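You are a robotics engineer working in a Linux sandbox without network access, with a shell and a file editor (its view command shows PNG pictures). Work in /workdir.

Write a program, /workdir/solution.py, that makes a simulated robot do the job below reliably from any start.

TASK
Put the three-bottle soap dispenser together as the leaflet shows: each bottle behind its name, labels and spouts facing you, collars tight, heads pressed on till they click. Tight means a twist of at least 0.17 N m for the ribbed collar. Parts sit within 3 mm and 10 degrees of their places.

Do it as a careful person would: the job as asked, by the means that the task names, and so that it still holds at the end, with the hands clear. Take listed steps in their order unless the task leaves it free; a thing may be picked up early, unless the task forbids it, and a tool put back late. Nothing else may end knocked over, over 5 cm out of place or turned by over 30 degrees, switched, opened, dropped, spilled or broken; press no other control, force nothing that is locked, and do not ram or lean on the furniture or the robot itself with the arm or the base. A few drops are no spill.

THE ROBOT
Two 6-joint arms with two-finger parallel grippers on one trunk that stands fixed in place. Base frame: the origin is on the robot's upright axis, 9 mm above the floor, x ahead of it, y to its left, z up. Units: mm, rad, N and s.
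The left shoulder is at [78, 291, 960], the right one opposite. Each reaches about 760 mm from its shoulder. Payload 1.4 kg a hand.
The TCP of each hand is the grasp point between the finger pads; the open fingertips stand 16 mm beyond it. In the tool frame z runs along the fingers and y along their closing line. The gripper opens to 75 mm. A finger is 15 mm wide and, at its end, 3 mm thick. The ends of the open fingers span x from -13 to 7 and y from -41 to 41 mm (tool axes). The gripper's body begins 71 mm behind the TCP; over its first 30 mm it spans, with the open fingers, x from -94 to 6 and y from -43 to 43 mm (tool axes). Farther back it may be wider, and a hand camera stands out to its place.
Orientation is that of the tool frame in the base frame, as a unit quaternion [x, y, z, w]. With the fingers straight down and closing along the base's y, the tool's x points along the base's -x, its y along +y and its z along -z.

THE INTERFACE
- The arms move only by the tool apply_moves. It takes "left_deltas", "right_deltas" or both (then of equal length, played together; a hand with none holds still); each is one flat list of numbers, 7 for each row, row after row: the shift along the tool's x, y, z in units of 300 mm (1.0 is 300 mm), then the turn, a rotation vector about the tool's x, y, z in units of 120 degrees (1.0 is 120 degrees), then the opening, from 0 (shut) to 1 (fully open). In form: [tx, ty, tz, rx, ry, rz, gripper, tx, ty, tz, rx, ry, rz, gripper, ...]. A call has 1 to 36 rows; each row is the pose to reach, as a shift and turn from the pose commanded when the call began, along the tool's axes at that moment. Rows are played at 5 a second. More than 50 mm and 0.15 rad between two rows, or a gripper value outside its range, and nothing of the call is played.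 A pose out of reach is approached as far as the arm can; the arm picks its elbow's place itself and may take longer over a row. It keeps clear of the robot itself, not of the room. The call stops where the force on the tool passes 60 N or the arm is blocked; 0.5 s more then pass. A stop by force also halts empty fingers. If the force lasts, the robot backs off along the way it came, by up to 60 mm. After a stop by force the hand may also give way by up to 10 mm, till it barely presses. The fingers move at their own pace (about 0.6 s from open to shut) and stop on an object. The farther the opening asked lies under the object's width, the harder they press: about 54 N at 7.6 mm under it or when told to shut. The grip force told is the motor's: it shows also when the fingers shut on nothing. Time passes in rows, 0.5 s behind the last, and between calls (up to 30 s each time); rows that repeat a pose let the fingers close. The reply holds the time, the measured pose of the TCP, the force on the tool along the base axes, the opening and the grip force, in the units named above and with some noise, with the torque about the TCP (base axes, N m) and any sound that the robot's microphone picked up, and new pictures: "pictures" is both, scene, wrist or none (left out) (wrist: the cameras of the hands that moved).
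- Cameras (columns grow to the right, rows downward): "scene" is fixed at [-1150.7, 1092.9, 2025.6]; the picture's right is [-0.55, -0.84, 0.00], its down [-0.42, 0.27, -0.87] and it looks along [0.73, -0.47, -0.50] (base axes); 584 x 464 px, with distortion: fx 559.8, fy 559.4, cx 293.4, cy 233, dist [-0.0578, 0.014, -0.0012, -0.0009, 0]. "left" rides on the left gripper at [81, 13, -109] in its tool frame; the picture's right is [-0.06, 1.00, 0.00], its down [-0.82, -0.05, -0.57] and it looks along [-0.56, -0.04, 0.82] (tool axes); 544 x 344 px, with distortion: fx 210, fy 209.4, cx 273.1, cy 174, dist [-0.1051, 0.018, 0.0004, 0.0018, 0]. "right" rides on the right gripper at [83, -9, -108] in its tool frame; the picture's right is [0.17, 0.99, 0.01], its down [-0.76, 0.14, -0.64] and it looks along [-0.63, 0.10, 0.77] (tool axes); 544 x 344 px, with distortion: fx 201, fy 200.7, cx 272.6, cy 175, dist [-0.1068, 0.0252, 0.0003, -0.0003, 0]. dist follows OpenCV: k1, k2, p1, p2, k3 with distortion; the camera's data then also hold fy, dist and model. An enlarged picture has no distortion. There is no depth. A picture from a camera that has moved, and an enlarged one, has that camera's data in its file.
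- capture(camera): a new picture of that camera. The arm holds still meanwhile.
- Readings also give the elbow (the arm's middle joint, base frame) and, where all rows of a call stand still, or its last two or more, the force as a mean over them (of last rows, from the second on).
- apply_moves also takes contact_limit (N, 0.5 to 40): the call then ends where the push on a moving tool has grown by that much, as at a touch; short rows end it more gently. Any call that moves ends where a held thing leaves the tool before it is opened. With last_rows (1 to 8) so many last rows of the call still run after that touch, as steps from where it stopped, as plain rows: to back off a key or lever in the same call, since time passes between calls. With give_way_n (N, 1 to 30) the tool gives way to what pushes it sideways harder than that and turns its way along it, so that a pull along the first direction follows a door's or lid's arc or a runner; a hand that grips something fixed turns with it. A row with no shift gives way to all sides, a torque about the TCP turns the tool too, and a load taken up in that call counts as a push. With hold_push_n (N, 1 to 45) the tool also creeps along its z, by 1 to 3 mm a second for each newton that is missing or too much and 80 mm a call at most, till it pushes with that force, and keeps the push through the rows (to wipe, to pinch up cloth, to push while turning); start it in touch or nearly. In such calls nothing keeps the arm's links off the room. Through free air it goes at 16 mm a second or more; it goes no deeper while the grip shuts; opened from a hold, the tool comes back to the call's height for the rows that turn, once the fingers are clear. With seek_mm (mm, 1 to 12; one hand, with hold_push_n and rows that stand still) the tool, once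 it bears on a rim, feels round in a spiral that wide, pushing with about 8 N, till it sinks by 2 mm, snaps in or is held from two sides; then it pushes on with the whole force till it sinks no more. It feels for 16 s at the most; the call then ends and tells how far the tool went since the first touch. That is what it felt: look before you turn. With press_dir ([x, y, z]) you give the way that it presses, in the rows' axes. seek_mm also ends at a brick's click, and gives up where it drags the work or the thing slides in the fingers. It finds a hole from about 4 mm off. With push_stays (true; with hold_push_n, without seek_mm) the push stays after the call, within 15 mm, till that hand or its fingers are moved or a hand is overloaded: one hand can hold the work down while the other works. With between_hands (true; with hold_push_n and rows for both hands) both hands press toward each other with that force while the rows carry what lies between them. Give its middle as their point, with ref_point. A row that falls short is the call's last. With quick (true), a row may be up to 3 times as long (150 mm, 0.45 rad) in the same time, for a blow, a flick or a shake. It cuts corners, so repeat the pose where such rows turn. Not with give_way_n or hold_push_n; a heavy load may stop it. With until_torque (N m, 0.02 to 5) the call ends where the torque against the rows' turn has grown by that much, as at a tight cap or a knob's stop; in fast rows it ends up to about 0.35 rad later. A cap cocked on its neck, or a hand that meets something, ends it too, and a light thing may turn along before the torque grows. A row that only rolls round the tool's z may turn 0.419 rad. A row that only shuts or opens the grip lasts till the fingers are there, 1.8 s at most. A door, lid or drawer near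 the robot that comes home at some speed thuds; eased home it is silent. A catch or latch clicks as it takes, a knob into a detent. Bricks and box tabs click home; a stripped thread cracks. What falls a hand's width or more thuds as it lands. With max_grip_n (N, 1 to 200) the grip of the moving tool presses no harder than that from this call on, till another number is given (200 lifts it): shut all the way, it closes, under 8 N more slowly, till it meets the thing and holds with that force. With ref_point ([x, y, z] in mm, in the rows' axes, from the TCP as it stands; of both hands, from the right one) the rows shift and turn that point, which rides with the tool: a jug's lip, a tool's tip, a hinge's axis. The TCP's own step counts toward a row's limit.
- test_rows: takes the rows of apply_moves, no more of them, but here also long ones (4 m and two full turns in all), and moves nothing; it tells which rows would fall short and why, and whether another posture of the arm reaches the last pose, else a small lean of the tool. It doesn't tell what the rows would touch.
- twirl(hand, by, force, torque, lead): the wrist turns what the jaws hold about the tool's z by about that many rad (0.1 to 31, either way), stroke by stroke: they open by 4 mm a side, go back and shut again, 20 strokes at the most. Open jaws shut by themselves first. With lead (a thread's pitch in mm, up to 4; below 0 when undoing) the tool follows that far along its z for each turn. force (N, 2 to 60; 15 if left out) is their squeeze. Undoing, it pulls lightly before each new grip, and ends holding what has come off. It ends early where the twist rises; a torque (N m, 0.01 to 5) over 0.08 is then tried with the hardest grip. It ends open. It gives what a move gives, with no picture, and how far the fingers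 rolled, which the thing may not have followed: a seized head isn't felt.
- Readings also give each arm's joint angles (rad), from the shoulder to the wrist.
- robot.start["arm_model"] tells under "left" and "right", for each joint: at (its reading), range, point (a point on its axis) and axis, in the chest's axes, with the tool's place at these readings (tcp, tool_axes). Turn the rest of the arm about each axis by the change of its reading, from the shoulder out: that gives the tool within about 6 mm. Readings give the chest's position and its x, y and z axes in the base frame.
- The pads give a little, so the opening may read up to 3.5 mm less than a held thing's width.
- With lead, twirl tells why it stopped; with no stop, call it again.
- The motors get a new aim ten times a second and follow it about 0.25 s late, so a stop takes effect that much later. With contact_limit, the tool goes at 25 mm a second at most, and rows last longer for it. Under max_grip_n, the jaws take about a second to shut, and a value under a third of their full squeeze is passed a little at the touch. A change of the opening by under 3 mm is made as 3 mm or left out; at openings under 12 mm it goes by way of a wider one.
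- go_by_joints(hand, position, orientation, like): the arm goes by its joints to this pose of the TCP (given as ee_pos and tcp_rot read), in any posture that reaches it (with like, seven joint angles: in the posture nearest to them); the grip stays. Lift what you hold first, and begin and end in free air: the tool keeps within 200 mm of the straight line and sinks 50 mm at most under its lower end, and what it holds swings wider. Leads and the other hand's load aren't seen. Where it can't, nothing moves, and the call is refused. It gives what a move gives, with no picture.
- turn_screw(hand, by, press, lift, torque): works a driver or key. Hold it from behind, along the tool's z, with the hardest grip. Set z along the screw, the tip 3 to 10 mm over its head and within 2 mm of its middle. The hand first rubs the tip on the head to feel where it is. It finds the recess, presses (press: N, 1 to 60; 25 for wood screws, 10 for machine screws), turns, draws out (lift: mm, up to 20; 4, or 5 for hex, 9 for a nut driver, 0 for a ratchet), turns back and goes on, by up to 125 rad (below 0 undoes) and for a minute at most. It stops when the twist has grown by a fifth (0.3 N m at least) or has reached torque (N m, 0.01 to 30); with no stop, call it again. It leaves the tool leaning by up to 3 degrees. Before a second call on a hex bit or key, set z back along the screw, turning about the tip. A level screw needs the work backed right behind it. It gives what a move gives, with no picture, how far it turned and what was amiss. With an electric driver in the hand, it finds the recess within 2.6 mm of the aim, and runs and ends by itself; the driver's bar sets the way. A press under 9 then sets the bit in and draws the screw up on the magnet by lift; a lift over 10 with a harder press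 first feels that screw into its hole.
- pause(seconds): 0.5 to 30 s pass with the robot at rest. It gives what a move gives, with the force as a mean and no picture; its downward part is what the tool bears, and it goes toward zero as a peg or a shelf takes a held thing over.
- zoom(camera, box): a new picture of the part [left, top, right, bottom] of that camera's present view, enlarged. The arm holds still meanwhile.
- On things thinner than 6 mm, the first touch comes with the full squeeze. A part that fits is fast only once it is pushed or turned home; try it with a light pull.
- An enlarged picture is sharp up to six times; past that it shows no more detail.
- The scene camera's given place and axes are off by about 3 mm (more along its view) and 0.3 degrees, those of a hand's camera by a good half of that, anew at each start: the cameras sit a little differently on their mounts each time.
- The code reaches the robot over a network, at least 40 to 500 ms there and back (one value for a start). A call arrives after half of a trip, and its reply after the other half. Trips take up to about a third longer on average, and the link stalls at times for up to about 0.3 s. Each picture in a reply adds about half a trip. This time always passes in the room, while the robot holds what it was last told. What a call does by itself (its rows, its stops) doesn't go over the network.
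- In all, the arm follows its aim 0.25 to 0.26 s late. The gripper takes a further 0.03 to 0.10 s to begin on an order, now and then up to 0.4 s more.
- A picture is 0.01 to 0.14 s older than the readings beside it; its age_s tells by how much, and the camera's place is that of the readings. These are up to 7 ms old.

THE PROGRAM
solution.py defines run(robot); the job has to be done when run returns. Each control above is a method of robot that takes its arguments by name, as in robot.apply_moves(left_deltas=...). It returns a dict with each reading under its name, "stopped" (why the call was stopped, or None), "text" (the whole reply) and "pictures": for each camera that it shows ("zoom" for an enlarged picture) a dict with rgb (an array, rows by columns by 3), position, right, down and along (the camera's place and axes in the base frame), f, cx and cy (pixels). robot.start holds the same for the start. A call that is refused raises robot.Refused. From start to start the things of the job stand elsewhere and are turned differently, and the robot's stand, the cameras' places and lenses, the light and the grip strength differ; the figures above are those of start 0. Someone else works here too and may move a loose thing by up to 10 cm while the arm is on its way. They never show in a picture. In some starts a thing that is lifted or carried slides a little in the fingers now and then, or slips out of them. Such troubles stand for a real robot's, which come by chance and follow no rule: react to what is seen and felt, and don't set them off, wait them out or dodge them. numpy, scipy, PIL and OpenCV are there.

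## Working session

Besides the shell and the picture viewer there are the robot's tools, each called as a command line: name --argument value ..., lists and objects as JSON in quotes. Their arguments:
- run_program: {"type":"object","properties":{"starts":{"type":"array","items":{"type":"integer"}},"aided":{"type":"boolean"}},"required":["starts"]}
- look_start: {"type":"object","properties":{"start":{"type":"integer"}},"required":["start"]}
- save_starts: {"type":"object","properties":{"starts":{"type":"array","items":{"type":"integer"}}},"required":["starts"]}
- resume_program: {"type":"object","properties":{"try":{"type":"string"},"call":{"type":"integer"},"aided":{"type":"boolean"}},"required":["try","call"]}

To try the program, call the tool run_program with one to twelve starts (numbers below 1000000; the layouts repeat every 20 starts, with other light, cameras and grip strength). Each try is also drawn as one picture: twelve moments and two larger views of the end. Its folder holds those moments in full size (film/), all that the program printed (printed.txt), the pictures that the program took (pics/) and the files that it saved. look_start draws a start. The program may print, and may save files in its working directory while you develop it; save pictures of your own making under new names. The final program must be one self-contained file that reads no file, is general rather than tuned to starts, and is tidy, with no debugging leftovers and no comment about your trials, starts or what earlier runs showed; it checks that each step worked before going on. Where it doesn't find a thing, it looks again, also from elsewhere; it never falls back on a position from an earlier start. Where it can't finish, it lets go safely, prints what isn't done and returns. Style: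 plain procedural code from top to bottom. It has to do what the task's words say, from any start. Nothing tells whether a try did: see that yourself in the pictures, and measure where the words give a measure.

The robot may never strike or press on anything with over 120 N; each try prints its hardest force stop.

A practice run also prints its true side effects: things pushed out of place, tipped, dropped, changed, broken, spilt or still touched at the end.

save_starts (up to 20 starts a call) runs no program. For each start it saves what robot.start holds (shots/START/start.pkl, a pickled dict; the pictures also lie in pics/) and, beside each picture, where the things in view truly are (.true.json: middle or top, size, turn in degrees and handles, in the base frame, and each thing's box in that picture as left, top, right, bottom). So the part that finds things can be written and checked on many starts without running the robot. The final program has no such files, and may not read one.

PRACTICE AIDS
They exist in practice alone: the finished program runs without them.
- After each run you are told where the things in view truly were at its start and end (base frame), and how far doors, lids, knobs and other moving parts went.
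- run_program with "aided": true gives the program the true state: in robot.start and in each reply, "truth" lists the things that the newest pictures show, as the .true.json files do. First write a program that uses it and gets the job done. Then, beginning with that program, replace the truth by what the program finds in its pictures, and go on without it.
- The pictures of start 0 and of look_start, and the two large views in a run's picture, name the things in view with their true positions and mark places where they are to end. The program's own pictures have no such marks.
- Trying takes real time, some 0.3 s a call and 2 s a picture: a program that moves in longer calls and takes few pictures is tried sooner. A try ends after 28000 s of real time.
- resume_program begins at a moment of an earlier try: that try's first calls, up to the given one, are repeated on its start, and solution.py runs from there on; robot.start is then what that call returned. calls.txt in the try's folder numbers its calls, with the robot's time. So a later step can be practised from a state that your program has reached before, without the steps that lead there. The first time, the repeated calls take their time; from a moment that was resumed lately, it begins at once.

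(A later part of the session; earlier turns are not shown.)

```bash
cd /workdir && cmp solution.py tmp/final_021.py && echo same && wc -l solution.py && grep -n "^def \|^class " solution.py | head -150
```

```text
same
1918 solution.py
22:def rot(axis, angle):
30:def expm(v):
34:def logm(R):
38:def pose(R=None, p=(0, 0, 0)):
46:def inv(T):
50:def apply(T, p):
54:def raised(T, height):
58:def upright(T):
62:def between(A, B):
67:def chain(hand, q):
84:def fk(hand, q):
88:def ik(hand, T):
102:def facing(heading, lean):
107:def read_joints(reply, hand):
112:def read_pose(reply, hand):
116:def jacobian(hand, q, point=None):
125:def camera_pose(picture):
131:def to_pixels(picture, points):
143:def box(x0, x1, y0, y1, z0, z1, rounding=0.0, edges="all"):
149:def rod(radius, z0, z1, x=0.0, rounding=0.0, edges="all"):
153:def hole(radius, z, x=0.0):
157:def stroke(start, end, outward):
162:def unit(v):
166:def joined(tables):
170:def spread(low, high, step):
176:def shape_edges(shape, eye, step):
223:def blocked(shape, eye, points):
242:def hidden(things, eye, points):
253:def sample(image, pixels):
262:def project(view, points):
266:def in_sight(view, points, others=()):
278:def model_edges(view, shapes, T, others, step):
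286:def edge_pixels(view, M, edges):
296:def find_steps(image, pixels, across, reach, signed=False):
314:def fit(jobs, sigma, reaches, x=None):
357:def shifted(T, x):
409:def reset(robot):
421:def to_kit(T, theta=None):
428:def to_base(T):
434:def scale():
438:def joint_error(hand, q, theta=None):
449:def true_pose(hand, q=None, theta=None):
454:def hand_pose(hand, q=None, theta=None, mount=EYE):
459:def joints_for(hand, T):
465:def take_readings(reply):
483:def hand_hulls(width):
495:def make_view(picture, camera=None, T=None):
512:def calibrate_mount(hand, pictures):
531:def share(found):
536:def standing(skip=None):
542:def held_by(hand):
546:def where(thing):
550:def in_hands(skip=None):
555:def mat_cue(view):
559:def landmark_jobs(views, camera):
573:def camera_doubt(hand):
584:def doubt_kit(size):
589:def locate_hand(hand, views):
626:def find_kit(view, camera, sigma):
695:def hand_balls(hand, width):
706:def part_balls(kind, T):
714:def obstacles(skip=None):
719:def gaps(tools, balls, things):
735:def strain(hand, tools):
744:def wrist_lever(hand, tools):
751:def crowding(hand, tools, opening, things):
758:def holds(thing, deeper=0):
769:def own_costs(thing):
778:def hold_costs(hand, thing, T, deeper=0):
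791:def by_turn(first, second):
796:def flange_gap(A, B):
801:def propped(T):
806:def free_holes(thing):
813:def resting_places(thing):
826:def plan_move(thing, goal):
860:class Failed(Exception):
864:def call(name, **arguments):
876:def divide(hand, path, pace):
887:def play(hand, path, opening=None, **options):
909:def within(q):
914:def straight(hand, T, pace=10.0, start=None):
923:def lag(hand):
928:def quiver(q):
933:def settle(hand, T, path=None, **options):
948:def arm_joints(hand, q):
953:def arm_shapes(hand, q, radius):
962:def arm_balls(hand, q):
968:def other(hand):
972:def travel(hand, T, parking=False, **options):
998:def viewpoint(hand, point, distances, busy=(), penalty=lambda eyes: 0):
1014:def parked(hand):
1018:def park(hand):
1023:def bearing(hand, q, point, push):
1028:def squeeze(hand, opening, force=200):
1057:def zoom(camera, view, pixels):
1067:def enlarge(view, points):
1071:def look(hand, *places):
1080:def of_kind(kind):
1084:def centre(kind, T):
1088:def extent(kind, *poses):
1093:def part_jobs(thing, views, placing):
1099:def nudged(T, frame, x):
1104:def colour(view, points, others):
1110:def tint(view, thing, T):
1121:def strangeness(view, thing, T):
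1127:def edge_maps(view, reach):
1138:def edge_scores(view, maps, kind, T, shifts):
1153:def search(view, thing, rest, middle, reach):
1175:def strongest(scores, places, apart, count):
1184:def fit_part(jobs, sigma, starts):
1196:def spout_turn(views, T):
1210:def match(thing, views, T, doubt, free=False):
1229:def shown(view, thing, T):
1234:def lettering(view, T):
1248:def read_labels(views):
1258:def pad_frame(thing):
1266:def measure_grip(thing, points):
1312:def begin():
1332:def inspect(point, penalty):
1342:def missing():
1346:def lose(thing):
1352:def possible(kind, T):
1363:def discover(view, kind, rests, middle):
1378:def take_stock(lost=None):
1400:def check_stock(view):
1411:def find_label(thing):
1427:def find_again(thing, views, doubt):
1436:def read_tags():
1460:def at_height(T, z):
1464:def watch(hand, point, tools):
1476:def home_in(hand, T, tries):
1482:def lift(hand, heights):
1500:def take(thing, plan):
1524:def let_go(thing, T):
1535:def set_down(thing, T):
1547:def fetch(thing, goal):
1570:def feel(thing, goal, radius):
1581:def shove(thing, goal, most):
1599:def sink(thing, goal, ledge, passed):
1622:def hover(thing, T):
1630:def thread(thing, mouth):
1645:def insert(thing, goal):
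1659:def confirm(thing, hand, goal):
1679:def stem_axis(seat, views):
1695:def plan_twist(thing):
1711:def swing(hand, T, tool, start, end, pace=0.12, push=0.0):
1719:def follow_collar(thing, hand):
1727:def turn_collar(thing, hand, tool, start, end, pace, grip, twist):
1740:def tighten(thing):
1764:def press(thing, goal):
```

```bash
cd /workdir && ls dev && ls && grep -n "def shove" -A 75 dev/work.py
```

```text
all.py
ba2.py
ba3.py
ba4.py
build.py
calls.py
cam.py
collect.py
dry.py
e0.py
e1.py
e2.py
e3.py
ea.py
ed.py
edges.py
exp0.py
exp1.py
exp2.py
exp3.py
exp4.py
fasten.py
geo.py
harness.py
kin.py
kit.py
lint.py
main.py
mkcp.py
mont.py
move.py
off.py
off2.py
plan.py
regress.py
replay.py
see.py
show.sh
stock.py
survey.py
track.py
truth.py
work.py
dev
dev_014
dev_015
dev_016
dev_020
dev_021
pics
runs
shots
solution.py
start0
tmp
137:def shove(thing, goal, most):
138-    """Presses the held part down harder and harder, up to a force or till it clicks, and eases off."""
139-    hand, here, clicks = thing["hand"], at_height(goal, where(thing)[2, 3]), STATE["clicks"]
140-    q = joints_for(hand, here @ inv(thing["grip"]))
141-    push = bearing(hand, q, here[:3, 3], 1.0)
142-    try:
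143-        for force in range(8, most + 1, 7):
144-            # A call that ends in a hard push is taken for a blocked arm.
145-            kept = min(force, 22)
146-            play(hand, quiver(q + force * push)[4:] + [q + kept * push])
147-            note('  press', force, between(goal, where(thing)) * [1, 1, 1, 57, 57, 57], ARMS[hand]["width"], ARMS[hand]["force"])  #dev
148-            if "FULL" in globals() and most > 22: continue  #dev
149-            if STATE["clicks"] > clicks or here[2, 3] - where(thing)[2, 3] > 14 + 0.8 * kept:
150-                break
151-        play(hand, [q + kept * push / 2] + quiver(q + push)[4:])
152-    except Failed as trouble:
153-        print("While pressing:", trouble)
154-    thing["clicked"] = STATE["clicks"] > clicks
155-    note('  shoved', thing["clicked"], between(goal, where(thing)) * [1, 1, 1, 57, 57, 57], ARMS[hand]["width"])  #dev
156-
157-
158-def sink(thing, goal, ledge, passed):
159-    """Lowers the held part to one height and pushes it past another, feeling about or coming down anew if need be."""
160-    hand, kind = thing["hand"], thing["kind"]
161-    for attempt in range(10):
162-        aim = at_height(pose(p=(*STATE["dice"].normal(0, 0.1 * attempt, 2), 0)) @ goal, ledge - 1.5)
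163-        if attempt:
164-            settle(hand, at_height(aim, max(where(thing)[2, 3], ledge) + 3) @ inv(thing["grip"]))
165-            note('  hover', between(goal, where(thing)) * [1, 1, 1, 57, 57, 57])  #dev
166-        path = straight(hand, aim @ inv(thing["grip"]), max(1.5, (where(thing)[2, 3] - ledge) / 12))
167-        push = bearing(hand, path[-1], aim[:3, 3], 2.5)
168-        play(hand, path + [path[-1] + push * part for part in (0.3, 0.6, 1)])
169-        note('  down', ledge, between(at_height(goal, ledge), where(thing)) * [1, 1, 1, 57, 57, 57], ARMS[hand]["force"])  #dev
170-        if where(thing)[2, 3] > passed:
171-            feel(thing, aim, 1.5 + attempt % 3)
172-            note('  felt', ledge, between(at_height(goal, ledge), where(thing)) * [1, 1, 1, 57, 57, 57], ARMS[hand]["force"])  #dev
173-        if kind == "head":
174-            shove(thing, goal, 22)
175-        *aside, height = centre(kind, where(thing)) - centre(kind, at_height(goal, passed))
176-        if thing.get("clicked") or (height < 0 and np.hypot(*aside) < 6 - 0.2 * height):
177-            return
178-        if attempt % 3 == 1:
179-            settle(hand, at_height(goal, max(where(thing)[2, 3], ledge) + 3) @ inv(thing["grip"]))
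180-            measure_grip(thing, extent(kind, where(thing), goal))
181-    raise Failed(f"the {kind} doesn't go home")
182-
183-
184-def hover(thing, T):
185-    """Brings the held part to rest at a pose."""
186-    for _ in range(3):
187-        settle(thing["hand"], T @ inv(thing["grip"]))
188-        note('  hover', between(T, where(thing)) * [1, 1, 1, 57, 57, 57])  #dev
189-        if np.linalg.norm(between(T, where(thing))[:3]) < 1.5:
190-            return
191-
192-
193-def thread(thing, mouth):
194-    """Lowers a stem's tip into a hole. Where it comes down beside it, the stem is lifted and measured anew."""
195-    hand = thing["hand"]
196-    for attempt in range(6):
197-        aim = pose(p=(*STATE["dice"].normal(0, 0.6 * attempt, 2), 0)) @ mouth
198-        hover(thing, raised(aim, 3))
199-        tool = raised(aim, -11) @ inv(thing["grip"])
200-        settle(hand, tool, straight(hand, tool, 1.5))
201-        note('  threaded', between(raised(mouth, -11), where(thing)) * [1, 1, 1, 57, 57, 57])  #dev
202-        if np.linalg.norm(between(raised(mouth, -11), where(thing))[:3]) < 6:
203-            return
204-        settle(hand, raised(mouth, 10) @ inv(thing["grip"]))
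205-        measure_grip(thing, extent("stem", where(thing), raised(mouth, -30)))
206-    raise Failed("the stem doesn't find its hole")
207-
208-
209-def insert(thing, goal):
210-    """Lowers the held part into its place, past each ledge on its way."""
211-    kind, home = thing["kind"], goal[2, 3]
212-    if kind == "stem":
```

```bash
cd /workdir && sed -n 1,20p solution.py && sed -n 855,1056p solution.py
```

```text
"""Puts the three-bottle soap dispenser together: bottles, neck plate, pump stems, collars and heads, in that order.

The parts are found by laying the edges of simple models on the pictures. As the joints are soft and their readings
are off, each picture of the kit also calibrates the arm that took it. One hand carries a part while the other one
watches. Each step is checked by sight, feel or sound, and is tried anew where it has not worked.
"""
import cv2
import numpy as np
from scipy.spatial.transform import Rotation

# -------------------------------------------- Poses and the arms' geometry --------------------------------------------

# The arms' links, the wrist's place in the tool's frame, and the joints' ranges.
SIDE = {"left": -1.0, "right": 1.0}
UPPER, FORE, BEND, LINK = 264.0, 252.25, 0.24, 74.0
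WRIST = np.array([-44.0, 0.0, -166.3])
LOW = np.array([-2.55, -1.535, 0.24, -1.535, -1.535, -2.059])
HIGH = np.array([2.55, 2.059, 3.054, 1.535, 1.535, 2.059])
EYE = np.eye(4)

FRICTION = np.array([0.003, 0.014, 0.010, 0.010, 0.007, 0.008])
STIFFNESS = np.array([80e3, 75e3, 80e3, 10e3, 10e3, 10e3])
PARKED = {hand: np.array([-0.7 * side, 0, 1.7, 1.3, 0, 0]) for hand, side in SIDE.items()}


class Failed(Exception):
    """A step that has not worked."""


def call(name, **arguments):
    """Calls one of the robot's controls, keeps its readings and counts the clicks heard."""
    try:
        reply = getattr(STATE["robot"], name)(**arguments)
    except STATE["robot"].Refused as refusal:
        raise Failed(str(refusal)) from refusal
    if "left_ee_pos" in reply:
        take_readings(reply)
    STATE["clicks"] += any(sound in reply["text"].partition("heard")[2] for sound in ("snap", "click"))
    return reply


def divide(hand, path, pace):
    """Cuts a path of joint angles into rows."""
    rows = []
    for a, b in zip(path, path[1:]):
        rates = np.array([jacobian(hand, q) @ (b - a) for q in np.linspace(a, b, 3)])
        shift, turn = np.linalg.norm(rates.reshape(3, 2, 3), axis=2).max(0)
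        count = np.ceil(max(shift / pace, turn / 0.135, 1))
        rows += list(np.linspace(a, b, int(count) + 1)[1:])
    return rows


def play(hand, path, opening=None, **options):
    """Commands the arm through a path of joint angles, and gives the last reply."""
    arm = ARMS[hand]
    if opening is not None:
        arm["opening"] = min(opening * scale() / 75, 1.0)
    rows = divide(hand, [arm["aim"], *path], 45)
    for begin in range(0, len(rows), 36):
        deltas, origin = [], inv(fk(hand, arm["aim"]))
        for q in rows[begin:begin + 36]:
            step = between(EYE, origin @ fk(hand, q))
            deltas += [*step[:3] / 300, *step[3:] / np.radians(120), arm["opening"]]
        reply = call("apply_moves", **{hand + "_deltas": [float(value) for value in deltas]}, **options)
        if reply["stopped"] or "out of reach" in reply["text"]:
            arm.update(aim=arm["q"], doubt=1.0)
            if "until_torque" in options and "torque" in str(reply["stopped"]):
                return reply
            doubt_kit(4)
            raise Failed(reply["stopped"] or "a pose is out of reach")
        arm["aim"] = q
    return reply


def within(q):
    """The nearest joint angles that the arm can follow: inside their ranges, and with the elbow a little bent."""
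    return np.clip(q + np.maximum(LOW[2] + 0.24 - q[..., 2:3], 0) * [0, -0.5, 1, -0.5, 0, 0], LOW + 0.02, HIGH - 0.02)


def straight(hand, T, pace=10.0, start=None):
    """Joint angles along a straight way to a pose, each a little ahead so as to make up for friction."""
    start = hand_pose(hand) if start is None else start
    way = between(start, T)
    count = int(max(np.linalg.norm(way[:3]) / pace, np.linalg.norm(way[3:]) / 0.1)) + 1
    path = within(joints_for(hand, np.array([shifted(start, way * k / count) for k in range(count + 1)])))
    return list(path[1:] + FRICTION * np.tanh(np.diff(path, axis=0) / 0.0005))


def lag(hand):
    """How far the tool trails its command."""
    return (fk(hand, ARMS[hand]["aim"]) - fk(hand, ARMS[hand]["q"]))[:3, 3]


def quiver(q):
    """A fading tremor about some joint angles, after which friction leaves the joints right at them."""
    return [q + FRICTION * [1, 1, -1, 1, 1, 1] * size * (-1) ** k for k, size in enumerate(np.linspace(3, 1, 8))] + [q]


def settle(hand, T, path=None, **options):
    """Brings the tool to rest at a pose, rising first or sinking last, and learns how far its command is off."""
    arm, q = ARMS[hand], within(joints_for(hand, T))
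    if path is None:
        rise = 0.7 * (T - hand_pose(hand))[2, 3]
        corner = raised(hand_pose(hand) if rise > 0 else T, abs(rise))
        path = straight(hand, corner) + straight(hand, T, start=corner)
    play(hand, path + quiver(q), **options)
    if np.linalg.norm(lag(hand)) > 25:
        doubt_kit(8)
        raise Failed("something holds the hand back")
    arm["aim"] = q + arm["doubt"] * (arm["q"] - q)
    arm["doubt"] = max(arm["doubt"] / (1 + arm["doubt"]), 0.25)


def arm_joints(hand, q):
    T, points, _ = chain(hand, q)
    return np.array([to_kit(pose(p=point))[:3, 3] for point in (*points[1:5], T[:3, 3])])


def arm_shapes(hand, q, radius):
    """Rods that cover an arm, and their poses."""
    ends = arm_joints(hand, q)
    links = np.diff(ends, axis=0)
    rods = [[rod(radius, -radius / 2, np.linalg.norm(link) + radius / 2)] for link in links]
    poses = [pose(Rotation.align_vectors(link, [0, 0, 1])[0].as_matrix(), end) for link, end in zip(links, ends)]
    return list(zip(rods, poses))


def arm_balls(hand, q):
    """Balls that cover an arm from its elbow to its wrist."""
    ends = arm_joints(hand, q)[1:4]
    return np.c_[np.linspace(ends[:-1], ends[1:], 5).reshape(-1, 3), np.full(10, 35.0)]


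def other(hand):
    return "left" if hand == "right" else "right"


def travel(hand, T, parking=False, **options):
    """Takes the tool to a pose: up as far as needed, across, and down. The other arm makes way if it must."""
    arm = ARMS[hand]
    load = [part_balls(thing["kind"], thing["grip"]) for thing in held_by(hand)]
    balls = np.vstack([hand_balls(hand, arm["width"]), *load])
    beside = arm_shapes(other(hand), ARMS[other(hand)]["q"], 70)
    ways = []
    for height in range(0, 381, 30):
        ends = [raised(end, max(height - end[2, 3], 0)) for end in (hand_pose(hand), T)]
        across = list(within(joints_for(hand, np.array(ends))))
        rows = across[:1] + divide(hand, across, 15)
        tools = np.array([hand_pose(hand, q) for q in rows])
        forearms = np.vstack([arm_balls(hand, q) for q in rows[::-3]])
        apart = min(gaps(tools, balls, beside).min(), gaps(EYE, forearms, beside).min())
        room = min(gaps(tools, balls, obstacles()).min(), apart + 10, 22)
        ways.append((room - 0.03 * height, apart, ends, across))
        if room == 22:
            break
    _, apart, ends, across = max(ways, key=lambda way: way[0])
    if apart < 0 and not (parking or parked(other(hand)) or held_by(other(hand))):
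        park(other(hand))
        return travel(hand, T, True, **options)
    arm["doubt"] = max(arm["doubt"], 0.7)
    return settle(hand, T, straight(hand, ends[0], 30) + across + straight(hand, T, 25, ends[1]), **options)


def viewpoint(hand, point, distances, busy=(), penalty=lambda eyes: 0):
    """A free pose from which the hand's camera sees a point, clear of the other arm at the given joint angles."""
    eye, sight = ARMS[hand]["mount"][:3, 3] / scale(), np.array([-np.sin(0.3), 0, np.cos(0.3)])
    tools = np.array([pose(facing(heading, lean), point) @ pose(p=-eye - distance * sight)
                      for heading in np.radians(np.arange(0, 360, 7.5))
                      for lean in np.arange(-0.3, 1.0, 0.1)
                      for distance in distances])
    costs = strain(hand, tools) + penalty(tools[:, :3, :3] @ eye + tools[:, :3, 3] - point)
    links = [link for q in (ARMS[other(hand)]["q"], *busy) for link in arm_shapes(other(hand), q, 110)]
    able = np.isfinite(costs)
    costs[able] += np.maximum(40 - gaps(tools[able], hand_balls(hand, 75), obstacles() + links).min(-1), 0)
    best = costs.argsort()[:300]
    costs[best] += [max(-gaps(EYE, arm_balls(hand, q), links).min(), 0) for q in joints_for(hand, tools[best])]
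    return tools[best[costs[best].argmin()]]


def parked(hand):
    return np.abs(ARMS[hand]["q"] - PARKED[hand]).max() < 0.1


def park(hand):
    if not parked(hand):
        travel(hand, hand_pose(hand, PARKED[hand]), parking=True)


def bearing(hand, q, point, push):
    """How much farther to command the joints so that the tool pushes down at a point with so many newtons."""
    return -push * jacobian(hand, q + joint_error(hand, q), to_base(pose(p=point))[:3, 3])[2] / STIFFNESS


def squeeze(hand, opening, force=200):
    """Opens or shuts the fingers while the arm rests."""
    return play(hand, [ARMS[hand]["aim"]] * 3, opening, max_grip_n=force)


# ---------------------------------------------------- Seeing parts ----------------------------------------------------

# For each kind of part: points inside it, its usual colours against the mat's (see tint) with their spreads,
# the step in which it is searched for, and the turn after which it looks the same.
CORE = {
    "bottle": [(x, y, z) for x in (-18, 18) for y in (-18, 18) for z in range(8, 100, 12)],
    "plate": [(x, y, 5) for x in range(-100, 101, 20) for y in (-16, 16)],
    "stem": [(0, 0, z) for z in range(75, 136, 3)],
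    "collar": [(12 * np.cos(a), 12 * np.sin(a), 16) for a in np.arange(12) * np.pi / 6],
    "head": [(7 * np.cos(a), 7 * np.sin(a), z) for a in np.arange(6) * np.pi / 3 for z in (4, 16)],
}
TINTS = {
    "bottle": [((-0.2, -0.1, -0.22), (0.4, 0.07, 0.1)),
               ((0.4, 0.13, -0.05), (0.3, 0.06, 0.08)),
               ((-0.4, 0.45, -0.45), (0.4, 0.1, 0.22))],
    "plate": [((0.35, -0.12, 0.2), (0.25, 0.07, 0.06))],
    "stem": [((0.2, 0.14, -0.05), (0.45, 0.07, 0.09))],
    "collar": [((0.55, 0.08, 0.05), (0.25, 0.05, 0.05))],
    "head": [((-0.6, 0.12, 0), (0.4, 0.06, 0.07))],
}
SEARCH_STEP = {"bottle": 5.0, "plate": 6.0, "stem": 3.0, "collar": 3.0, "head": 3.5}
TURN_ALIKE = {"bottle": np.pi / 2, "plate": np.pi, "stem": 0.0, "collar": 0.0, "head": 2 * np.pi}
```

```bash
cd /workdir && sed -n 1455,1918p solution.py
```

```text
HOME = {"bottle": 14.4, "plate": 114.4, "stem": 31.2, "collar": 136.3, "head": 158.0}
ENTRY = {"bottle": 33.6, "plate": 21.8, "stem": 105.0, "collar": 32.9, "head": 11.2}
LEDGES = {"bottle": [33.6], "plate": [21.8, 15.6], "stem": [30.8], "collar": [8.2], "head": [11.6]}


def at_height(T, z):
    return raised(T, z - T[2, 3])


def watch(hand, point, tools):
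    """Puts a hand where it sees a point from the front while the other hand works at these poses."""
    busy = [joints_for(other(hand), raised(tool, rise)) for tool in tools for rise in (0, 130)]

    def penalty(eyes):
        across, back, up = unit(eyes) @ tools[-1][:3, 1], unit(eyes)[:, 1], unit(eyes)[:, 2]
        distance = np.linalg.norm(eyes, axis=1)
        return distance / 200 - 1.5 * np.abs(across) + 2 * (up - 0.5) ** 2 + 8 * np.maximum(back + 0.5, 0)

    travel(hand, viewpoint(hand, point, (280, 350, 420, 500, 600, 700), busy, penalty), opening=80)


def home_in(hand, T, tries):
    for _ in range(tries):
        if np.linalg.norm(between(hand_pose(hand), T)[:3]) > 1.5:
            settle(hand, T)


def lift(hand, heights):
    """Draws the held part straight up by stages, and works it loose where it sticks."""
    # A leaning hand draws back as it pulls upward, which would wedge a part in its seat.
    ahead = hand_pose(hand)[:3, 2] * [1, 1, 0]
    start, stuck = pose(p=2.5 * ahead) @ hand_pose(hand), 0
    for height in heights:
        while True:
            play(hand, straight(hand, raised(start, height), start=at_height(start, hand_pose(hand)[2, 3])))
            if lag(hand)[2] < 24:
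                break
            doubt_kit(6)
            stuck += 1
            start = pose(p=rot(2, (-1) ** stuck) @ ahead * 2) @ start
            play(hand, quiver(joints_for(hand, at_height(start, hand_pose(hand)[2, 3] - 3))))
            if stuck > 3:
                raise Failed("the part sticks")


def take(thing, plan):
    """Finds a part again from above it and from round it, grips it and lifts it."""
    hand, kind = plan["hand"], thing["kind"]
    planned = thing["T"]
    travel(hand, raised(planned @ plan["tool"], 45), opening=plan["opening"])
    for doubt, tries in ((6, 1), (2, 2)):
        views = look(hand, extent(kind, thing["T"]))
        find_again(thing, views, doubt)
        check_stock(views[0])
        tool = thing["T"] @ plan["tool"]
        if np.linalg.norm(between(planned, thing["T"]) / ([12] * 3 + [0.25] * 3)) > 1:
            raise Failed(f"the {kind} lies differently")
        home_in(hand, tool, tries)
    squeeze(hand, 0)
    width = ARMS[hand]["width"] / scale()
    if not plan["width"] - 5 < width < plan["width"] + 3:
        raise Failed(f"the {kind} isn't gripped")
    centring = pose(p=apply(inv(hand_pose(hand)) @ tool, PAD) * [0, -1, 0])
    thing.update(hand=hand, grip=centring @ inv(hand_pose(hand)) @ thing["T"], width=width)
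    ARMS[hand]["doubt"] = 1.0
    doubt_kit(1)
    lift(hand, (14, 28, 42, 80, LIFT[kind]) if kind == "stem" and upright(thing["T"]) else [LIFT[kind]])


def let_go(thing, T):
    """Leaves a part at this pose and draws the hand away upward."""
    hand = thing.pop("hand")
    thing["T"] = T
    play(hand, [ARMS[hand]["q"]] * 2)
    squeeze(hand, thing["width"] + 14)
    ARMS[hand]["doubt"] = 1.0
    doubt_kit(1)
    play(hand, straight(hand, raised(hand_pose(hand), 45)))


def set_down(thing, T):
    """Puts the held part down on a resting place, or hangs it into the rack."""
    hand = thing["hand"]
    if thing["kind"] == "stem" and upright(T):
        insert(thing, T)
    else:
        settle(hand, raised(T, 3) @ inv(thing["grip"]))
        play(hand, straight(hand, raised(T, -2) @ inv(thing["grip"]), 2))
        T = at_height(pose(T[:3, :3], where(thing)[:3, 3]), T[2, 3])
    let_go(thing, T)


def fetch(thing, goal):
    """Brings a part over its goal, if need be by way of a resting place. Gives the goal, turned to suit, and views."""
    kind = thing["kind"]
    for _ in range(4):
        plan = plan_move(thing, goal)
        hand, to = plan["hand"], plan["to"]
        if not np.isfinite(plan["cost"]):
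            break
        over = raised(to, 15 + (ENTRY[kind] if plan["last"] or (kind == "stem" and upright(to)) else 5))
        spot = at_height(to, min(over[2, 3] - 15, 130))[:3, 3]
        watch(other(hand), spot, [thing["T"] @ plan["tool"], to @ plan["tool"]])
        take(thing, plan)
        travel(hand, over @ inv(thing["grip"]))
        if parked(other(hand)):
            watch(other(hand), spot, [to @ plan["tool"]])
        views = measure_grip(thing, extent(kind, over, raised(to, -25 if kind == "head" else 0)))
        if plan["last"]:
            return to, views
        set_down(thing, to)
        thing["rests"] = thing.get("rests", 0) + 1
    raise Failed(f"no way is found to move the {kind}")


def feel(thing, goal, radius):
    """Rubs the held part to and fro across its goal under a light push."""
    hand, here = thing["hand"], at_height(goal, where(thing)[2, 3])
    k, heading = np.arange(14), STATE["dice"].uniform(0, 2 * np.pi)
    sway, twist = radius * np.sin(0.9 * k), 0.008 * radius * np.sin(1.4 * k)
    steps = np.c_[sway * np.cos(heading + 0.25 * k), sway * np.sin(heading + 0.25 * k), np.zeros((14, 3)), twist]
    path = joints_for(hand, np.array([shifted(here, step) @ inv(thing["grip"]) for step in steps]))
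    tremor = 2.2 * FRICTION * STATE["dice"].choice([-1, 1], 6) * (-1.0) ** k[:, None]
    play(hand, list(np.vstack([path + tremor, quiver(path[0])[4:]]) + bearing(hand, path[0], here[:3, 3], 2.0)))


def shove(thing, goal, most):
    """Presses the held part down harder and harder, up to a force or till it clicks, and eases off."""
    hand, here, clicks = thing["hand"], at_height(goal, where(thing)[2, 3]), STATE["clicks"]
    q = joints_for(hand, here @ inv(thing["grip"]))
    push = bearing(hand, q, here[:3, 3], 1.0)
    try:
        for force in range(8, most + 1, 7):
            # A call that ends in a hard push is taken for a blocked arm.
            kept = min(force, 22)
            play(hand, quiver(q + force * push)[4:] + [q + kept * push])
            if STATE["clicks"] > clicks or here[2, 3] - where(thing)[2, 3] > 14 + 0.8 * kept:
                break
        play(hand, [q + kept * push / 2] + quiver(q + push)[4:])
    except Failed as trouble:
        print("While pressing:", trouble)
    thing["clicked"] = STATE["clicks"] > clicks


def sink(thing, goal, ledge, passed):
    """Lowers the held part to one height and pushes it past another, feeling about or coming down anew if need be."""
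    hand, kind = thing["hand"], thing["kind"]
    for attempt in range(10):
        aim = at_height(pose(p=(*STATE["dice"].normal(0, 0.1 * attempt, 2), 0)) @ goal, ledge - 1.5)
        if attempt:
            settle(hand, at_height(aim, max(where(thing)[2, 3], ledge) + 3) @ inv(thing["grip"]))
        path = straight(hand, aim @ inv(thing["grip"]), max(1.5, (where(thing)[2, 3] - ledge) / 12))
        push = bearing(hand, path[-1], aim[:3, 3], 2.5)
        play(hand, path + [path[-1] + push * part for part in (0.3, 0.6, 1)])
        if where(thing)[2, 3] > passed:
            feel(thing, aim, 1.5 + attempt % 3)
        if kind == "head":
            shove(thing, goal, 22)
        *aside, height = centre(kind, where(thing)) - centre(kind, at_height(goal, passed))
        if thing.get("clicked") or (height < 0 and np.hypot(*aside) < 6 - 0.2 * height):
            return
        if attempt % 3 == 1:
            settle(hand, at_height(goal, max(where(thing)[2, 3], ledge) + 3) @ inv(thing["grip"]))
            measure_grip(thing, extent(kind, where(thing), goal))
    raise Failed(f"the {kind} doesn't go home")


def hover(thing, T):
    """Brings the held part to rest at a pose."""
    for _ in range(3):
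        settle(thing["hand"], T @ inv(thing["grip"]))
        if np.linalg.norm(between(T, where(thing))[:3]) < 1.5:
            return


def thread(thing, mouth):
    """Lowers a stem's tip into a hole. Where it comes down beside it, the stem is lifted and measured anew."""
    hand = thing["hand"]
    for attempt in range(6):
        aim = pose(p=(*STATE["dice"].normal(0, 0.6 * attempt, 2), 0)) @ mouth
        hover(thing, raised(aim, 3))
        tool = raised(aim, -11) @ inv(thing["grip"])
        settle(hand, tool, straight(hand, tool, 1.5))
        if np.linalg.norm(between(raised(mouth, -11), where(thing))[:3]) < 6:
            return
        settle(hand, raised(mouth, 10) @ inv(thing["grip"]))
        measure_grip(thing, extent("stem", where(thing), raised(mouth, -30)))
    raise Failed("the stem doesn't find its hole")


def insert(thing, goal):
    """Lowers the held part into its place, past each ledge on its way."""
    kind, home = thing["kind"], goal[2, 3]
    if kind == "stem":
        thread(thing, raised(goal, ENTRY[kind]))
    else:
        hover(thing, raised(goal, ENTRY[kind] + 3))
    for ledge in home + np.array(LEDGES[kind]):
        if where(thing)[2, 3] > ledge - 3:
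            sink(thing, goal, ledge, ledge - (3.2 if kind == "head" else 2.5))
    if kind != "head":
        sink(thing, goal, home, home + 1.5)


def confirm(thing, hand, goal):
    """Checks with both cameras, and in doubt also from elsewhere, that a part sits at its goal."""
    kind = thing["kind"]
    points = extent(kind, goal, raised(goal, 10))
    views = [view for arm in (hand, other(hand)) for view in look(arm, points) if ARMS[arm]["placed"]]
    for side in (0, -1, 1):
        if side or not views:
            view = inspect(centre(kind, goal), lambda eyes: unit(eyes) @ [2 * side, 2, 0])
            views = views[-2:] + ([view, enlarge(view, points)] if view else [])
        T, quality = match(thing, views, goal, 2, free=True) if views else (goal, 0)
        off = np.linalg.norm(centre(kind, T) - centre(kind, goal))
        if quality > 0.35 and off < (4.5 if kind == "collar" else 3) and T[:3, 2] @ goal[:3, 2] > np.cos(0.12):
            thing["T"] = pose(rot(2, between(goal, T)[5]) @ goal[:3, :3], goal[:3, 3])
            return
    if quality < 0.35 and "seat" not in thing:
        lose(thing)
    thing["T"] = T
    raise Failed(f"the {kind} isn't seen in its place")


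def stem_axis(seat, views):
    """Where the top of a seat's stem is seen."""
    stem = next(thing for thing in of_kind("stem") if thing.get("seat") == seat)
    T, quality = match(stem, views, stem["T"], 1.5)
    if quality > 0.35 and np.linalg.norm(apply(T, (0, 0, 130))[:2] - [seat, 0]) < 4:
        stem["T"] = T
    return apply(stem["T"], (0, 0, 130))[:2]


# ----------------------------------------------------- Fastening ------------------------------------------------------

# A collar's height when it is screwed home, its thread's pitch, and the twists (N m) at which it is snug and tight.
TIGHT_Z, LEAD = 125.7, 3.0
SNUG_TWIST, TIGHT_TWIST = 0.15, 0.32


def plan_twist(thing):
    """The hand and the hold with which a collar is best screwed down, and the angle of one stroke."""
    tools, _ = holds(thing, 4)
    plans = []
    for hand in ARMS:
        costs = worst = hold_costs(hand, thing, at_height(thing["T"], TIGHT_Z), 4)
        for span in range(1, 23):
            worst = np.maximum(worst, np.roll(costs, -span, 0))
            tool = tools[np.unravel_index(worst.argmin(), worst.shape)]
            plans.append((worst.min() + 60 / span, hand, tool, span * 2 * np.pi / len(tools)))
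    cost, *plan = min(plans, key=lambda entry: entry[0])
    if not np.isfinite(cost):
        raise Failed("no way is found to turn the collar")
    return plan


def swing(hand, T, tool, start, end, pace=0.12, push=0.0):
    """Joint angles that take a hold round the axis of a part at T, from one angle to another."""
    angles = np.linspace(start, end, int(abs(end - start) / pace) + 2)
    path = joints_for(hand, np.array([T @ pose(rot(2, angle)) @ tool for angle in angles]))
    leads = FRICTION * np.tanh(60 * np.diff(path, axis=0) / pace)
    return [q + lead + bearing(hand, q, T[:3, 3], push) for q, lead in zip(path[1:], leads)]


def follow_collar(thing, hand):
    """Looks how far down its thread a collar has come."""
    T, quality = match(thing, look(hand, extent("collar", thing["T"])), thing["T"], 1.0, free=True)
    if quality > 0.4:
        seen = np.clip(T[:3, 3], (thing["seat"] - 2, -2, TIGHT_Z), (thing["seat"] + 2, 2, HOME["collar"]))
        thing["T"] = pose(thing["T"][:3, :3], (thing["T"][:3, 3] + 2 * seen) / 3)


def turn_collar(thing, hand, tool, start, end, pace, grip, twist):
    """Grips a collar and turns it till the twist is felt. Gives the angle reached and whether it was felt."""
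    home_in(hand, thing["T"] @ pose(rot(2, start)) @ tool, 1)
    squeeze(hand, 0, grip)
    if not 28 < ARMS[hand]["width"] / scale() < 37:
        raise Failed("the collar isn't gripped")
    reply = play(hand, swing(hand, thing["T"], tool, start, end, pace, 20 * pace), until_torque=twist)
    middle = (start + end) / 2
    angle = middle + between(thing["T"] @ pose(rot(2, middle)) @ tool, hand_pose(hand))[5]
    thing["T"] = at_height(thing["T"], max(thing["T"][2, 3] - LEAD * (start - angle) / (2 * np.pi), TIGHT_Z))
    return angle, bool(reply["stopped"])


def tighten(thing):
    """Screws a collar snug in long strokes with a light grip, and then tight in a slow one with a firm grip."""
    hand, tool, span = plan_twist(thing)
    watch(other(hand), thing["T"][:3, 3], [thing["T"] @ pose(rot(2, part * span)) @ tool for part in (0, 1, 0.5)])
    travel(hand, raised(thing["T"] @ pose(rot(2, span)) @ tool, 45), opening=48)
    start, snug, effort = span, False, 1.0
    for number in range(int(32 / span) + 8):
        if number % 2 == 0 or snug:
            follow_collar(thing, hand)
        manner = (0.015, 45, TIGHT_TWIST) if snug else (0.11, 20 * effort, SNUG_TWIST * effort)
        angle, felt = turn_collar(thing, hand, tool, start, span - start, *manner)
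        if snug and felt:
            thing.update(hand=hand, width=34)
            let_go(thing, thing["T"])
            confirm(thing, hand, at_height(thing["T"], TIGHT_Z))
            return
        if snug or number * span > 28:
            effort = min(effort + 0.25, 2)
        start, snug = span / 2 + 0.25 if felt else span, felt
        play(hand, [ARMS[hand]["q"]] * 4, 48)
        settle(hand, thing["T"] @ pose(rot(2, start)) @ tool, swing(hand, thing["T"], tool, angle, start))
    raise Failed("the collar doesn't get tight")


def press(thing, goal):
    """Presses the held head onto its stem till it clicks."""
    for _ in range(3):
        if thing["clicked"]:
            return
        shove(thing, goal, 57)
    if not thing["clicked"]:
        raise Failed("the head doesn't click")


def aim_spout(thing):
    """Turns a head on its stem till its spout points to the front."""
    tools, _ = holds(thing)
    for _ in range(4):
        goal = pose(p=thing["T"][:3, 3])
        yaw = between(goal, thing["T"])[5]
        if abs(yaw) < 0.1:
            return
        costs = {hand: hold_costs(hand, thing, thing["T"]) + hold_costs(hand, thing, goal) + own_costs(thing)
                 for hand in ARMS}
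        hand = min(ARMS, key=lambda hand: costs[hand].min())
        tool = tools.reshape(-1, 4, 4)[costs[hand].argmin()]
        watch(other(hand), goal[:3, 3], [goal @ tool])
        travel(hand, raised(thing["T"] @ tool, 45), opening=44)
        look(hand)
        settle(hand, thing["T"] @ tool)
        squeeze(hand, 0, 25)
        settle(hand, goal @ tool, swing(hand, goal, tool, yaw, 0))
        thing.update(hand=hand, width=26)
        let_go(thing, goal)
        confirm(thing, hand, goal)
    raise Failed("the spout doesn't turn to the front")


# ------------------------------------------------------ The job -------------------------------------------------------

def choose(kind, seat):
    """The part for a seat: the bottle with its tag's colour, else the loose part that has given least trouble."""
    if kind == "bottle":
        if kind in missing():
            raise Failed("a bottle isn't found")
        if "tags" not in STATE:
            STATE["tags"] = read_tags()
        rank = (STATE["tags"] < STATE["tags"][SEATS.index(seat)]).sum()
        return sorted(of_kind(kind), key=lambda thing: thing["tint"][1])[rank]
    loose = [thing for thing in of_kind(kind) if "seat" not in thing]
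    if not loose:
        raise Failed(f"a {kind} isn't found")
    there = [thing for thing in loose if np.linalg.norm(thing["T"][:2, 3] - [seat, 0]) <= 30]
    return min(there or loose, key=lambda thing: (thing.get("tries", 0), -thing["T"][0, 3]))


def secure_stems():
    """Hangs a stem that only leans on the rack into a free hole, before it falls."""
    for thing in of_kind("stem"):
        if propped(thing["T"]) and free_holes(thing) and STATE.get("secured", 0) < 2:
            STATE["secured"] = STATE.get("secured", 0) + 1
            set_down(thing, fetch(thing, free_holes(thing)[0])[0])


def mount(kind, seat):
    """Puts one part in its place and fastens it."""
    thing = next((thing for thing in of_kind(kind) if thing.get("seat") == seat), None)
    if thing is None:
        if kind in missing() or "lost" in STATE:
            take_stock(STATE.pop("lost", None))
        if kind == "bottle":
            secure_stems()
        thing = choose(kind, seat)
        thing["tries"] = thing.get("tries", 0) + 1
        if kind == "bottle":
            find_label(thing)
        goal, views = fetch(thing, pose(p=(seat, 0, HOME[kind])))
        hand = thing["hand"]
        if kind in ("collar", "head"):
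            goal[:2, 3] = stem_axis(seat, views)
        if kind == "bottle":
            read_labels(views[1::2])
            if where(thing)[0, 0] < 0.7:
                raise Failed("the bottle's label isn't in front")
        insert(thing, goal)
        if kind == "head":
            press(thing, goal)
            thing["seat"] = seat
        let_go(thing, goal)
        confirm(thing, hand, goal)
        thing["seat"] = seat
    if kind == "collar":
        tighten(thing)
    if kind == "head":
        aim_spout(thing)
    thing["done"] = True


def put_back(thing, attempt):
    """Returns a held part to where it was taken, or a stem to the rack. A third attempt leaves it where it is."""
    hand, kind, T = thing["hand"], thing["kind"], thing["T"]
    squeeze(hand, 0)
    if ARMS[hand]["width"] < 3 or attempt >= 2:
        lose(thing)
        return
    if kind == "stem" and upright(where(thing)) and free_holes(thing):
        T = free_holes(thing)[0] @ pose(rot(2, between(EYE, where(thing))[5]))
    over = raised(T, 0.95 * LIFT[kind])
    travel(hand, over @ inv(thing["grip"]))
    if attempt == 0:
        watch(other(hand), over[:3, 3], [T @ inv(thing["grip"])])
        measure_grip(thing, extent(kind, over))
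        settle(hand, over @ inv(thing["grip"]))
    set_down(thing, T)


def free_hands():
    """Puts back what a hand still holds, and lifts empty hands off the work."""
    for attempt in range(4):
        try:
            for thing in [thing for thing in THINGS if "hand" in thing]:
                put_back(thing, attempt)
            for hand, arm in ARMS.items():
                if arm["opening"] == 0 or gaps(hand_pose(hand), hand_balls(hand, arm["width"]), obstacles()).min() < 20:
                    play(hand, [arm["q"]])
                    squeeze(hand, arm["width"] / scale() + (14 if arm["opening"] == 0 else 0))
                    play(hand, straight(hand, raised(hand_pose(hand), 45)))
            return
        except (Failed, ValueError) as trouble:
            print("While freeing the hands:", trouble)


def run(robot):
    reset(robot)
    steps = [(kind, seat) for kind in COUNTS for seat in ((0.0,) if kind == "plate" else SEATS[::-1])]
    failures = dict.fromkeys(steps, 0)

    def undone():
        done = [(thing["kind"], thing["seat"]) for thing in THINGS if thing.get("done")]
        return [step for step in steps if step not in done]

    def name(step):
        return f"{('left', 'middle', 'right')[SEATS.index(step[1])]} {step[0]}"

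    try:
        begin()
        while undone() and failures[undone()[0]] < 6:
            step = undone()[0]
            try:
                mount(*step)
            except (Failed, ValueError) as trouble:
                print(f"Trouble with the {name(step)}: {trouble}")
                failures[step] += 1
                free_hands()
        for hand in ARMS:
            park(hand)
    except Failed as trouble:
        print("Stopped:", trouble)
    print("Not done: " + ", ".join(map(name, undone())) if undone() else "The dispenser is put together.")
```

```bash
cd /workdir && ls runs | tail -30; cat runs/*021*1009*/printed.txt 2>/dev/null; ls runs/*021*1009* 2>/dev/null
```

```text
018_start405
018_start407
018_start410
018_start414
018_start419
019_start500
019_start501
019_start504
019_start505
019_start506
019_start507
019_start508
019_start510
019_start512
019_start514
019_start515
019_start518
020_start514
021_start1000
021_start1002
021_start1003
021_start1005
021_start1009
021_start1010
021_start1011
021_start1013
021_start1014
021_start1016
021_start1017
021_start1019
Trouble with the middle bottle: a pose is out of reach
The dispenser is put together.
calls.txt
film
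film.png
pics
printed.txt
solution.py
```

```bash
cd /workdir && wc -l runs/021_start1009/calls.txt && tail -75 runs/021_start1009/calls.txt | cut -c1-260; ls runs/021_start1009/pics | tail -20; ls runs/021_start1009/film
```

```text
600 runs/021_start1009/calls.txt
526 1172.9 s apply_moves
527 1173.0 s capture
528 1173.2 s zoom
529 1173.6 s capture
530 1173.8 s zoom
531 1177.2 s apply_moves
532 1179.2 s apply_moves
533 1183.6 s apply_moves
534 1185.4 s apply_moves
535 1187.2 s apply_moves
536 1189.0 s apply_moves
537 1190.8 s apply_moves
538 1191.8 s apply_moves
539 1193.2 s apply_moves
540 1194.9 s apply_moves
541 1194.9 s capture
542 1195.1 s zoom
543 1195.6 s capture
544 1195.7 s zoom
545 1200.8 s apply_moves
546 1206.3 s apply_moves
547 1206.4 s capture
548 1206.6 s zoom
549 1210.7 s apply_moves
550 1210.8 s capture
551 1210.9 s zoom
552 1212.7 s apply_moves
553 1214.4 s apply_moves
554 1220.3 s apply_moves
555 1220.4 s capture
556 1220.5 s zoom
557 1221.0 s capture
558 1221.1 s zoom
559 1225.3 s apply_moves
560 1227.5 s apply_moves
561 1231.9 s apply_moves
562 1233.7 s apply_moves
563 1235.5 s apply_moves
564 1237.3 s apply_moves
565 1238.3 s apply_moves
566 1239.7 s apply_moves
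567 1241.3 s apply_moves
568 1241.4 s capture
569 1241.5 s zoom
570 1242.0 s capture
571 1242.2 s zoom
572 1246.9 s apply_moves
573 1253.0 s apply_moves
574 1253.1 s capture
575 1253.2 s zoom
576 1257.2 s apply_moves
577 1257.3 s capture
578 1257.5 s zoom
579 1259.3 s apply_moves
580 1260.9 s apply_moves
581 1268.6 s apply_moves
582 1268.7 s capture
583 1268.8 s zoom
584 1269.3 s capture
585 1269.4 s zoom
586 1272.9 s apply_moves
587 1274.9 s apply_moves
588 1282.0 s apply_moves
589 1283.8 s apply_moves
590 1285.6 s apply_moves
591 1287.4 s apply_moves
592 1288.4 s apply_moves
593 1289.8 s apply_moves
594 1291.6 s apply_moves
595 1291.7 s capture
596 1291.8 s zoom
597 1292.3 s capture
598 1292.5 s zoom
599 1296.6 s apply_moves
600 1303.0 s apply_moves
633_left.json
633_left.png
634_zoom.json
634_zoom.png
638_left.json
638_left.png
639_zoom.json
639_zoom.png
640_right.json
640_right.png
641_zoom.json
641_zoom.png
652_left.json
652_left.png
653_zoom.json
653_zoom.png
654_right.json
654_right.png
655_zoom.json
655_zoom.png
00_0s.png
01_48s.png
02_92s.png
03_141s.png
04_198s.png
05_285s.png
06_445s.png
07_637s.png
08_830s.png
09_981s.png
10_1148s.png
11_1303s.png
```

```bash
cd /workdir && cat dev/build.py && cat dev/harness.py && cat dev/exp3.py | head -60; cat dev/show.sh
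```

```text
import sys,base64,zlib,re
final=sys.argv[1]=='final'
mods=['kin','cam','edges','kit','track','plan','move','see','stock','work']+(['fasten','main'] if final else sys.argv[1].split(','))
src=''.join(open(f'/workdir/dev/{m}.py').read() for m in mods)
if final: src=''.join(l for l in src.splitlines(True) if not l.rstrip().endswith('#dev'))
if len(sys.argv)>2: src+='\nCHECKPOINT=%r\n'%base64.b64encode(zlib.compress(open(sys.argv[2],'rb').read()))
open('/workdir/solution.py','w').write(src); compile(src,'s','exec')


import pickle, time, base64, zlib
np.set_printoptions(precision=2, suppress=True, linewidth=220)
T0 = time.time()
CAP = 78
class TimeCap(Exception): pass
class Logged:
    offline = False
    def __init__(self, robot):
        self.r = robot; self.Refused = robot.Refused; self.start = robot.start; self.n = 0
        self.f = open('log.pkl', 'wb'); self.put('start', {}, robot.start); self.last = robot.start; self.truth = robot.start.get('truth'); self.t = 0
    def put(self, name, kw, r):
        r = dict(r); r['pictures'] = {c: dict(p, rgb=cv2.imencode('.png', p['rgb'])[1].tobytes()) for c, p in r['pictures'].items()}
        pickle.dump((name, kw, r), self.f); self.f.flush()
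    def __getattr__(self, name):
        def f(**kw):
            r = getattr(self.r, name)(**kw); self.n += 1; self.put(name, kw, r); self.last = r
            if r.get('truth'): self.truth = r['truth']
            self.t = r.get('time_s', self.t)
            if time.time() - T0 > CAP * 60: note('TIME CAP'); raise TimeCap()
            extra = [l for l in r['text'].split('\n') if not l.startswith(('left', 'right', 'chest', 'time_s', 'stops so far'))]
            if extra and name not in ('zoom', 'capture'): note('TEXT', name, extra)
            return r
        return f
def note(*a):
    r = STATE.get('robot')
    print(f'[{r.n} {r.t:.0f}s {time.process_time():.0f}c {(time.time() - T0) / 60:.1f}m]', *a, file=open('notes.txt', 'a') if not r.offline else None)
def checkpoint(tag):
    r = STATE['robot']; note('CHECKPOINT', tag)
    if not r.offline: pickle.dump(({k: v for k, v in STATE.items() if k not in ('robot',)}, {h: {k: v for k, v in a.items() if k != 'views'} for h, a in ARMS.items()}, THINGS), open(f'cp_{r.n}.pkl', 'wb'))
def restore(robot):
    s, a, t = pickle.loads(zlib.decompress(base64.b64decode(CHECKPOINT)))
    STATE.update(s, robot=robot); ARMS.update(a); THINGS[:] = t
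def p6(T): return np.r_[T[:3, 3], np.degrees(logm(T[:3, :3]))]
def true_parts(tr):
    out = []
    B = [t for t in tr if t['name'] == 'dispenser holder']
    if 'K' not in STATE and B: STATE['K'] = pose(rot(2, np.radians(B[0]['yaw'])), B[0]['centre'][:2] + [B[0]['foot_top_z'][0]])
    K = STATE.get('K', to_base(EYE))
    for t in tr:
        for n, c in (('bottle', (0, 0, 61)), ('plate', (0, 0, 3)), ('collar', (0, 0, 8)), ('head', (0, -10.5, 10.5)), ('stem', (0, 0, 68.75))):
            if t['name'].endswith(n) and t['name'].split()[0] in ('square', 'neck', 'ribbed', 'pump'):
                T = pose(K[:3, :3].T @ rot(2, np.radians(t['yaw'])), apply(inv(K), t['centre']) / scale())
                out.append(dict(kind=n, T=T @ pose(p=-np.array(c)), name=t['name'], tilt=t['tilt'], c=c, at=T[:3, 3]))
    return out
def tell(thing, T=None):
    if not STATE['robot'].truth: return
    T = where(thing) if T is None else T
    c = [t for t in true_parts(STATE['robot'].truth) if t['kind'] == thing['kind']]
    if c:
        t = min(c, key=lambda t: np.linalg.norm(t['at'] - apply(T, t['c'])))
        note('      true', t['name'][-22:], p6(t['T'])[[0, 1, 2, 5]], 'tilt', t['tilt'], 'ERR', apply(T, t['c']) - t['at'], round(p6(inv(t['T']) @ T)[5], 1) if thing['kind'] in ('bottle', 'head', 'plate') else '')
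def final():
    r = STATE['robot']
    if r.truth:
        call('capture', camera='scene')
        note('FINAL', ' | '.join('%s %s t%s' % (t['name'].split()[-2][:4] + t['kind'][:2], p6(t['T'])[[0, 1, 2, 5]].round(1), t['tilt']) for t in true_parts(r.truth)))


_take, _mount, DROPPED = take, mount, set()
def take(thing, plan):
    _take(thing, plan)
    kind, hand = thing["kind"], thing["hand"]
    g = np.random.default_rng(int(abs(STATE["robot"].start["left_ee_pos"][0]) * 10) + len(DROPPED))
    if kind in DROPPED or (kind == "stem" and plan["to"][2, 3] < 10): return
    DROPPED.add(kind)
    for _ in range(3000):
        T = pose(p=(g.uniform(-330, 330), g.uniform(-100, 60), 0)) @ pose(rot(2, g.uniform(0, 6.3)))
        if kind == "bottle":
            a = g.uniform(0, 6.3); T = T @ pose(expm(0.7 * np.array([np.cos(a), np.sin(a), 0])), (0, 0, 26)); fall = T[:3, 3] + 80 * unit(T[:3, 2] * [1, 1, 0])
        elif kind == "stem":
            a = g.uniform(0, 6.3); T = T @ pose(expm(0.3 * np.array([np.cos(a), np.sin(a), 0])), (0, 0, 5)); fall = T[:3, 3] + 110 * unit(T[:3, 2] * [1, 1, 0])
        else:
            T = raised(T, 15); fall = T[:3, 3]
        tool = T @ inv(thing["grip"])
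        if np.isfinite(strain(hand, tool) + strain(hand, raised(tool, 60))) and gaps(T, part_balls(kind, EYE), standing(thing)[1:]).min() > 8 and gaps(tool, hand_balls(hand, 60), obstacles(thing)).min() > 8 \
                and gaps(EYE, np.array([[*fall, 25.0]]), standing(thing)[1:]).min() > 0 and abs(fall[1]) < 130: break
    else:
        note('NO DROP', kind); return
    travel(hand, tool)
    squeeze(hand, thing["width"] + 25)
    play(hand, straight(hand, raised(hand_pose(hand), 60)))
    squeeze(hand, 0)
    note('DROPPED', kind, p6(T))
    raise Failed("the held thing has left the tool")
def mount(kind, seat):
    if kind == "collar": final(); raise TimeCap()
    _mount(kind, seat)
#!/bin/bash
# show.sh run from to [filter-out]
awk -v a=$2 -v b=$3 '{n=substr($1,2)+0} n>=a&&n<=b' /workdir/runs/$1/notes.txt | grep -v -E "${4:-zzzz}" | sed -E 's/ [0-9]+c [0-9.]+m\]/]/; s/ +/ /g; s/; the commanded pose.*//' | cut -c1-${W:-170}
```

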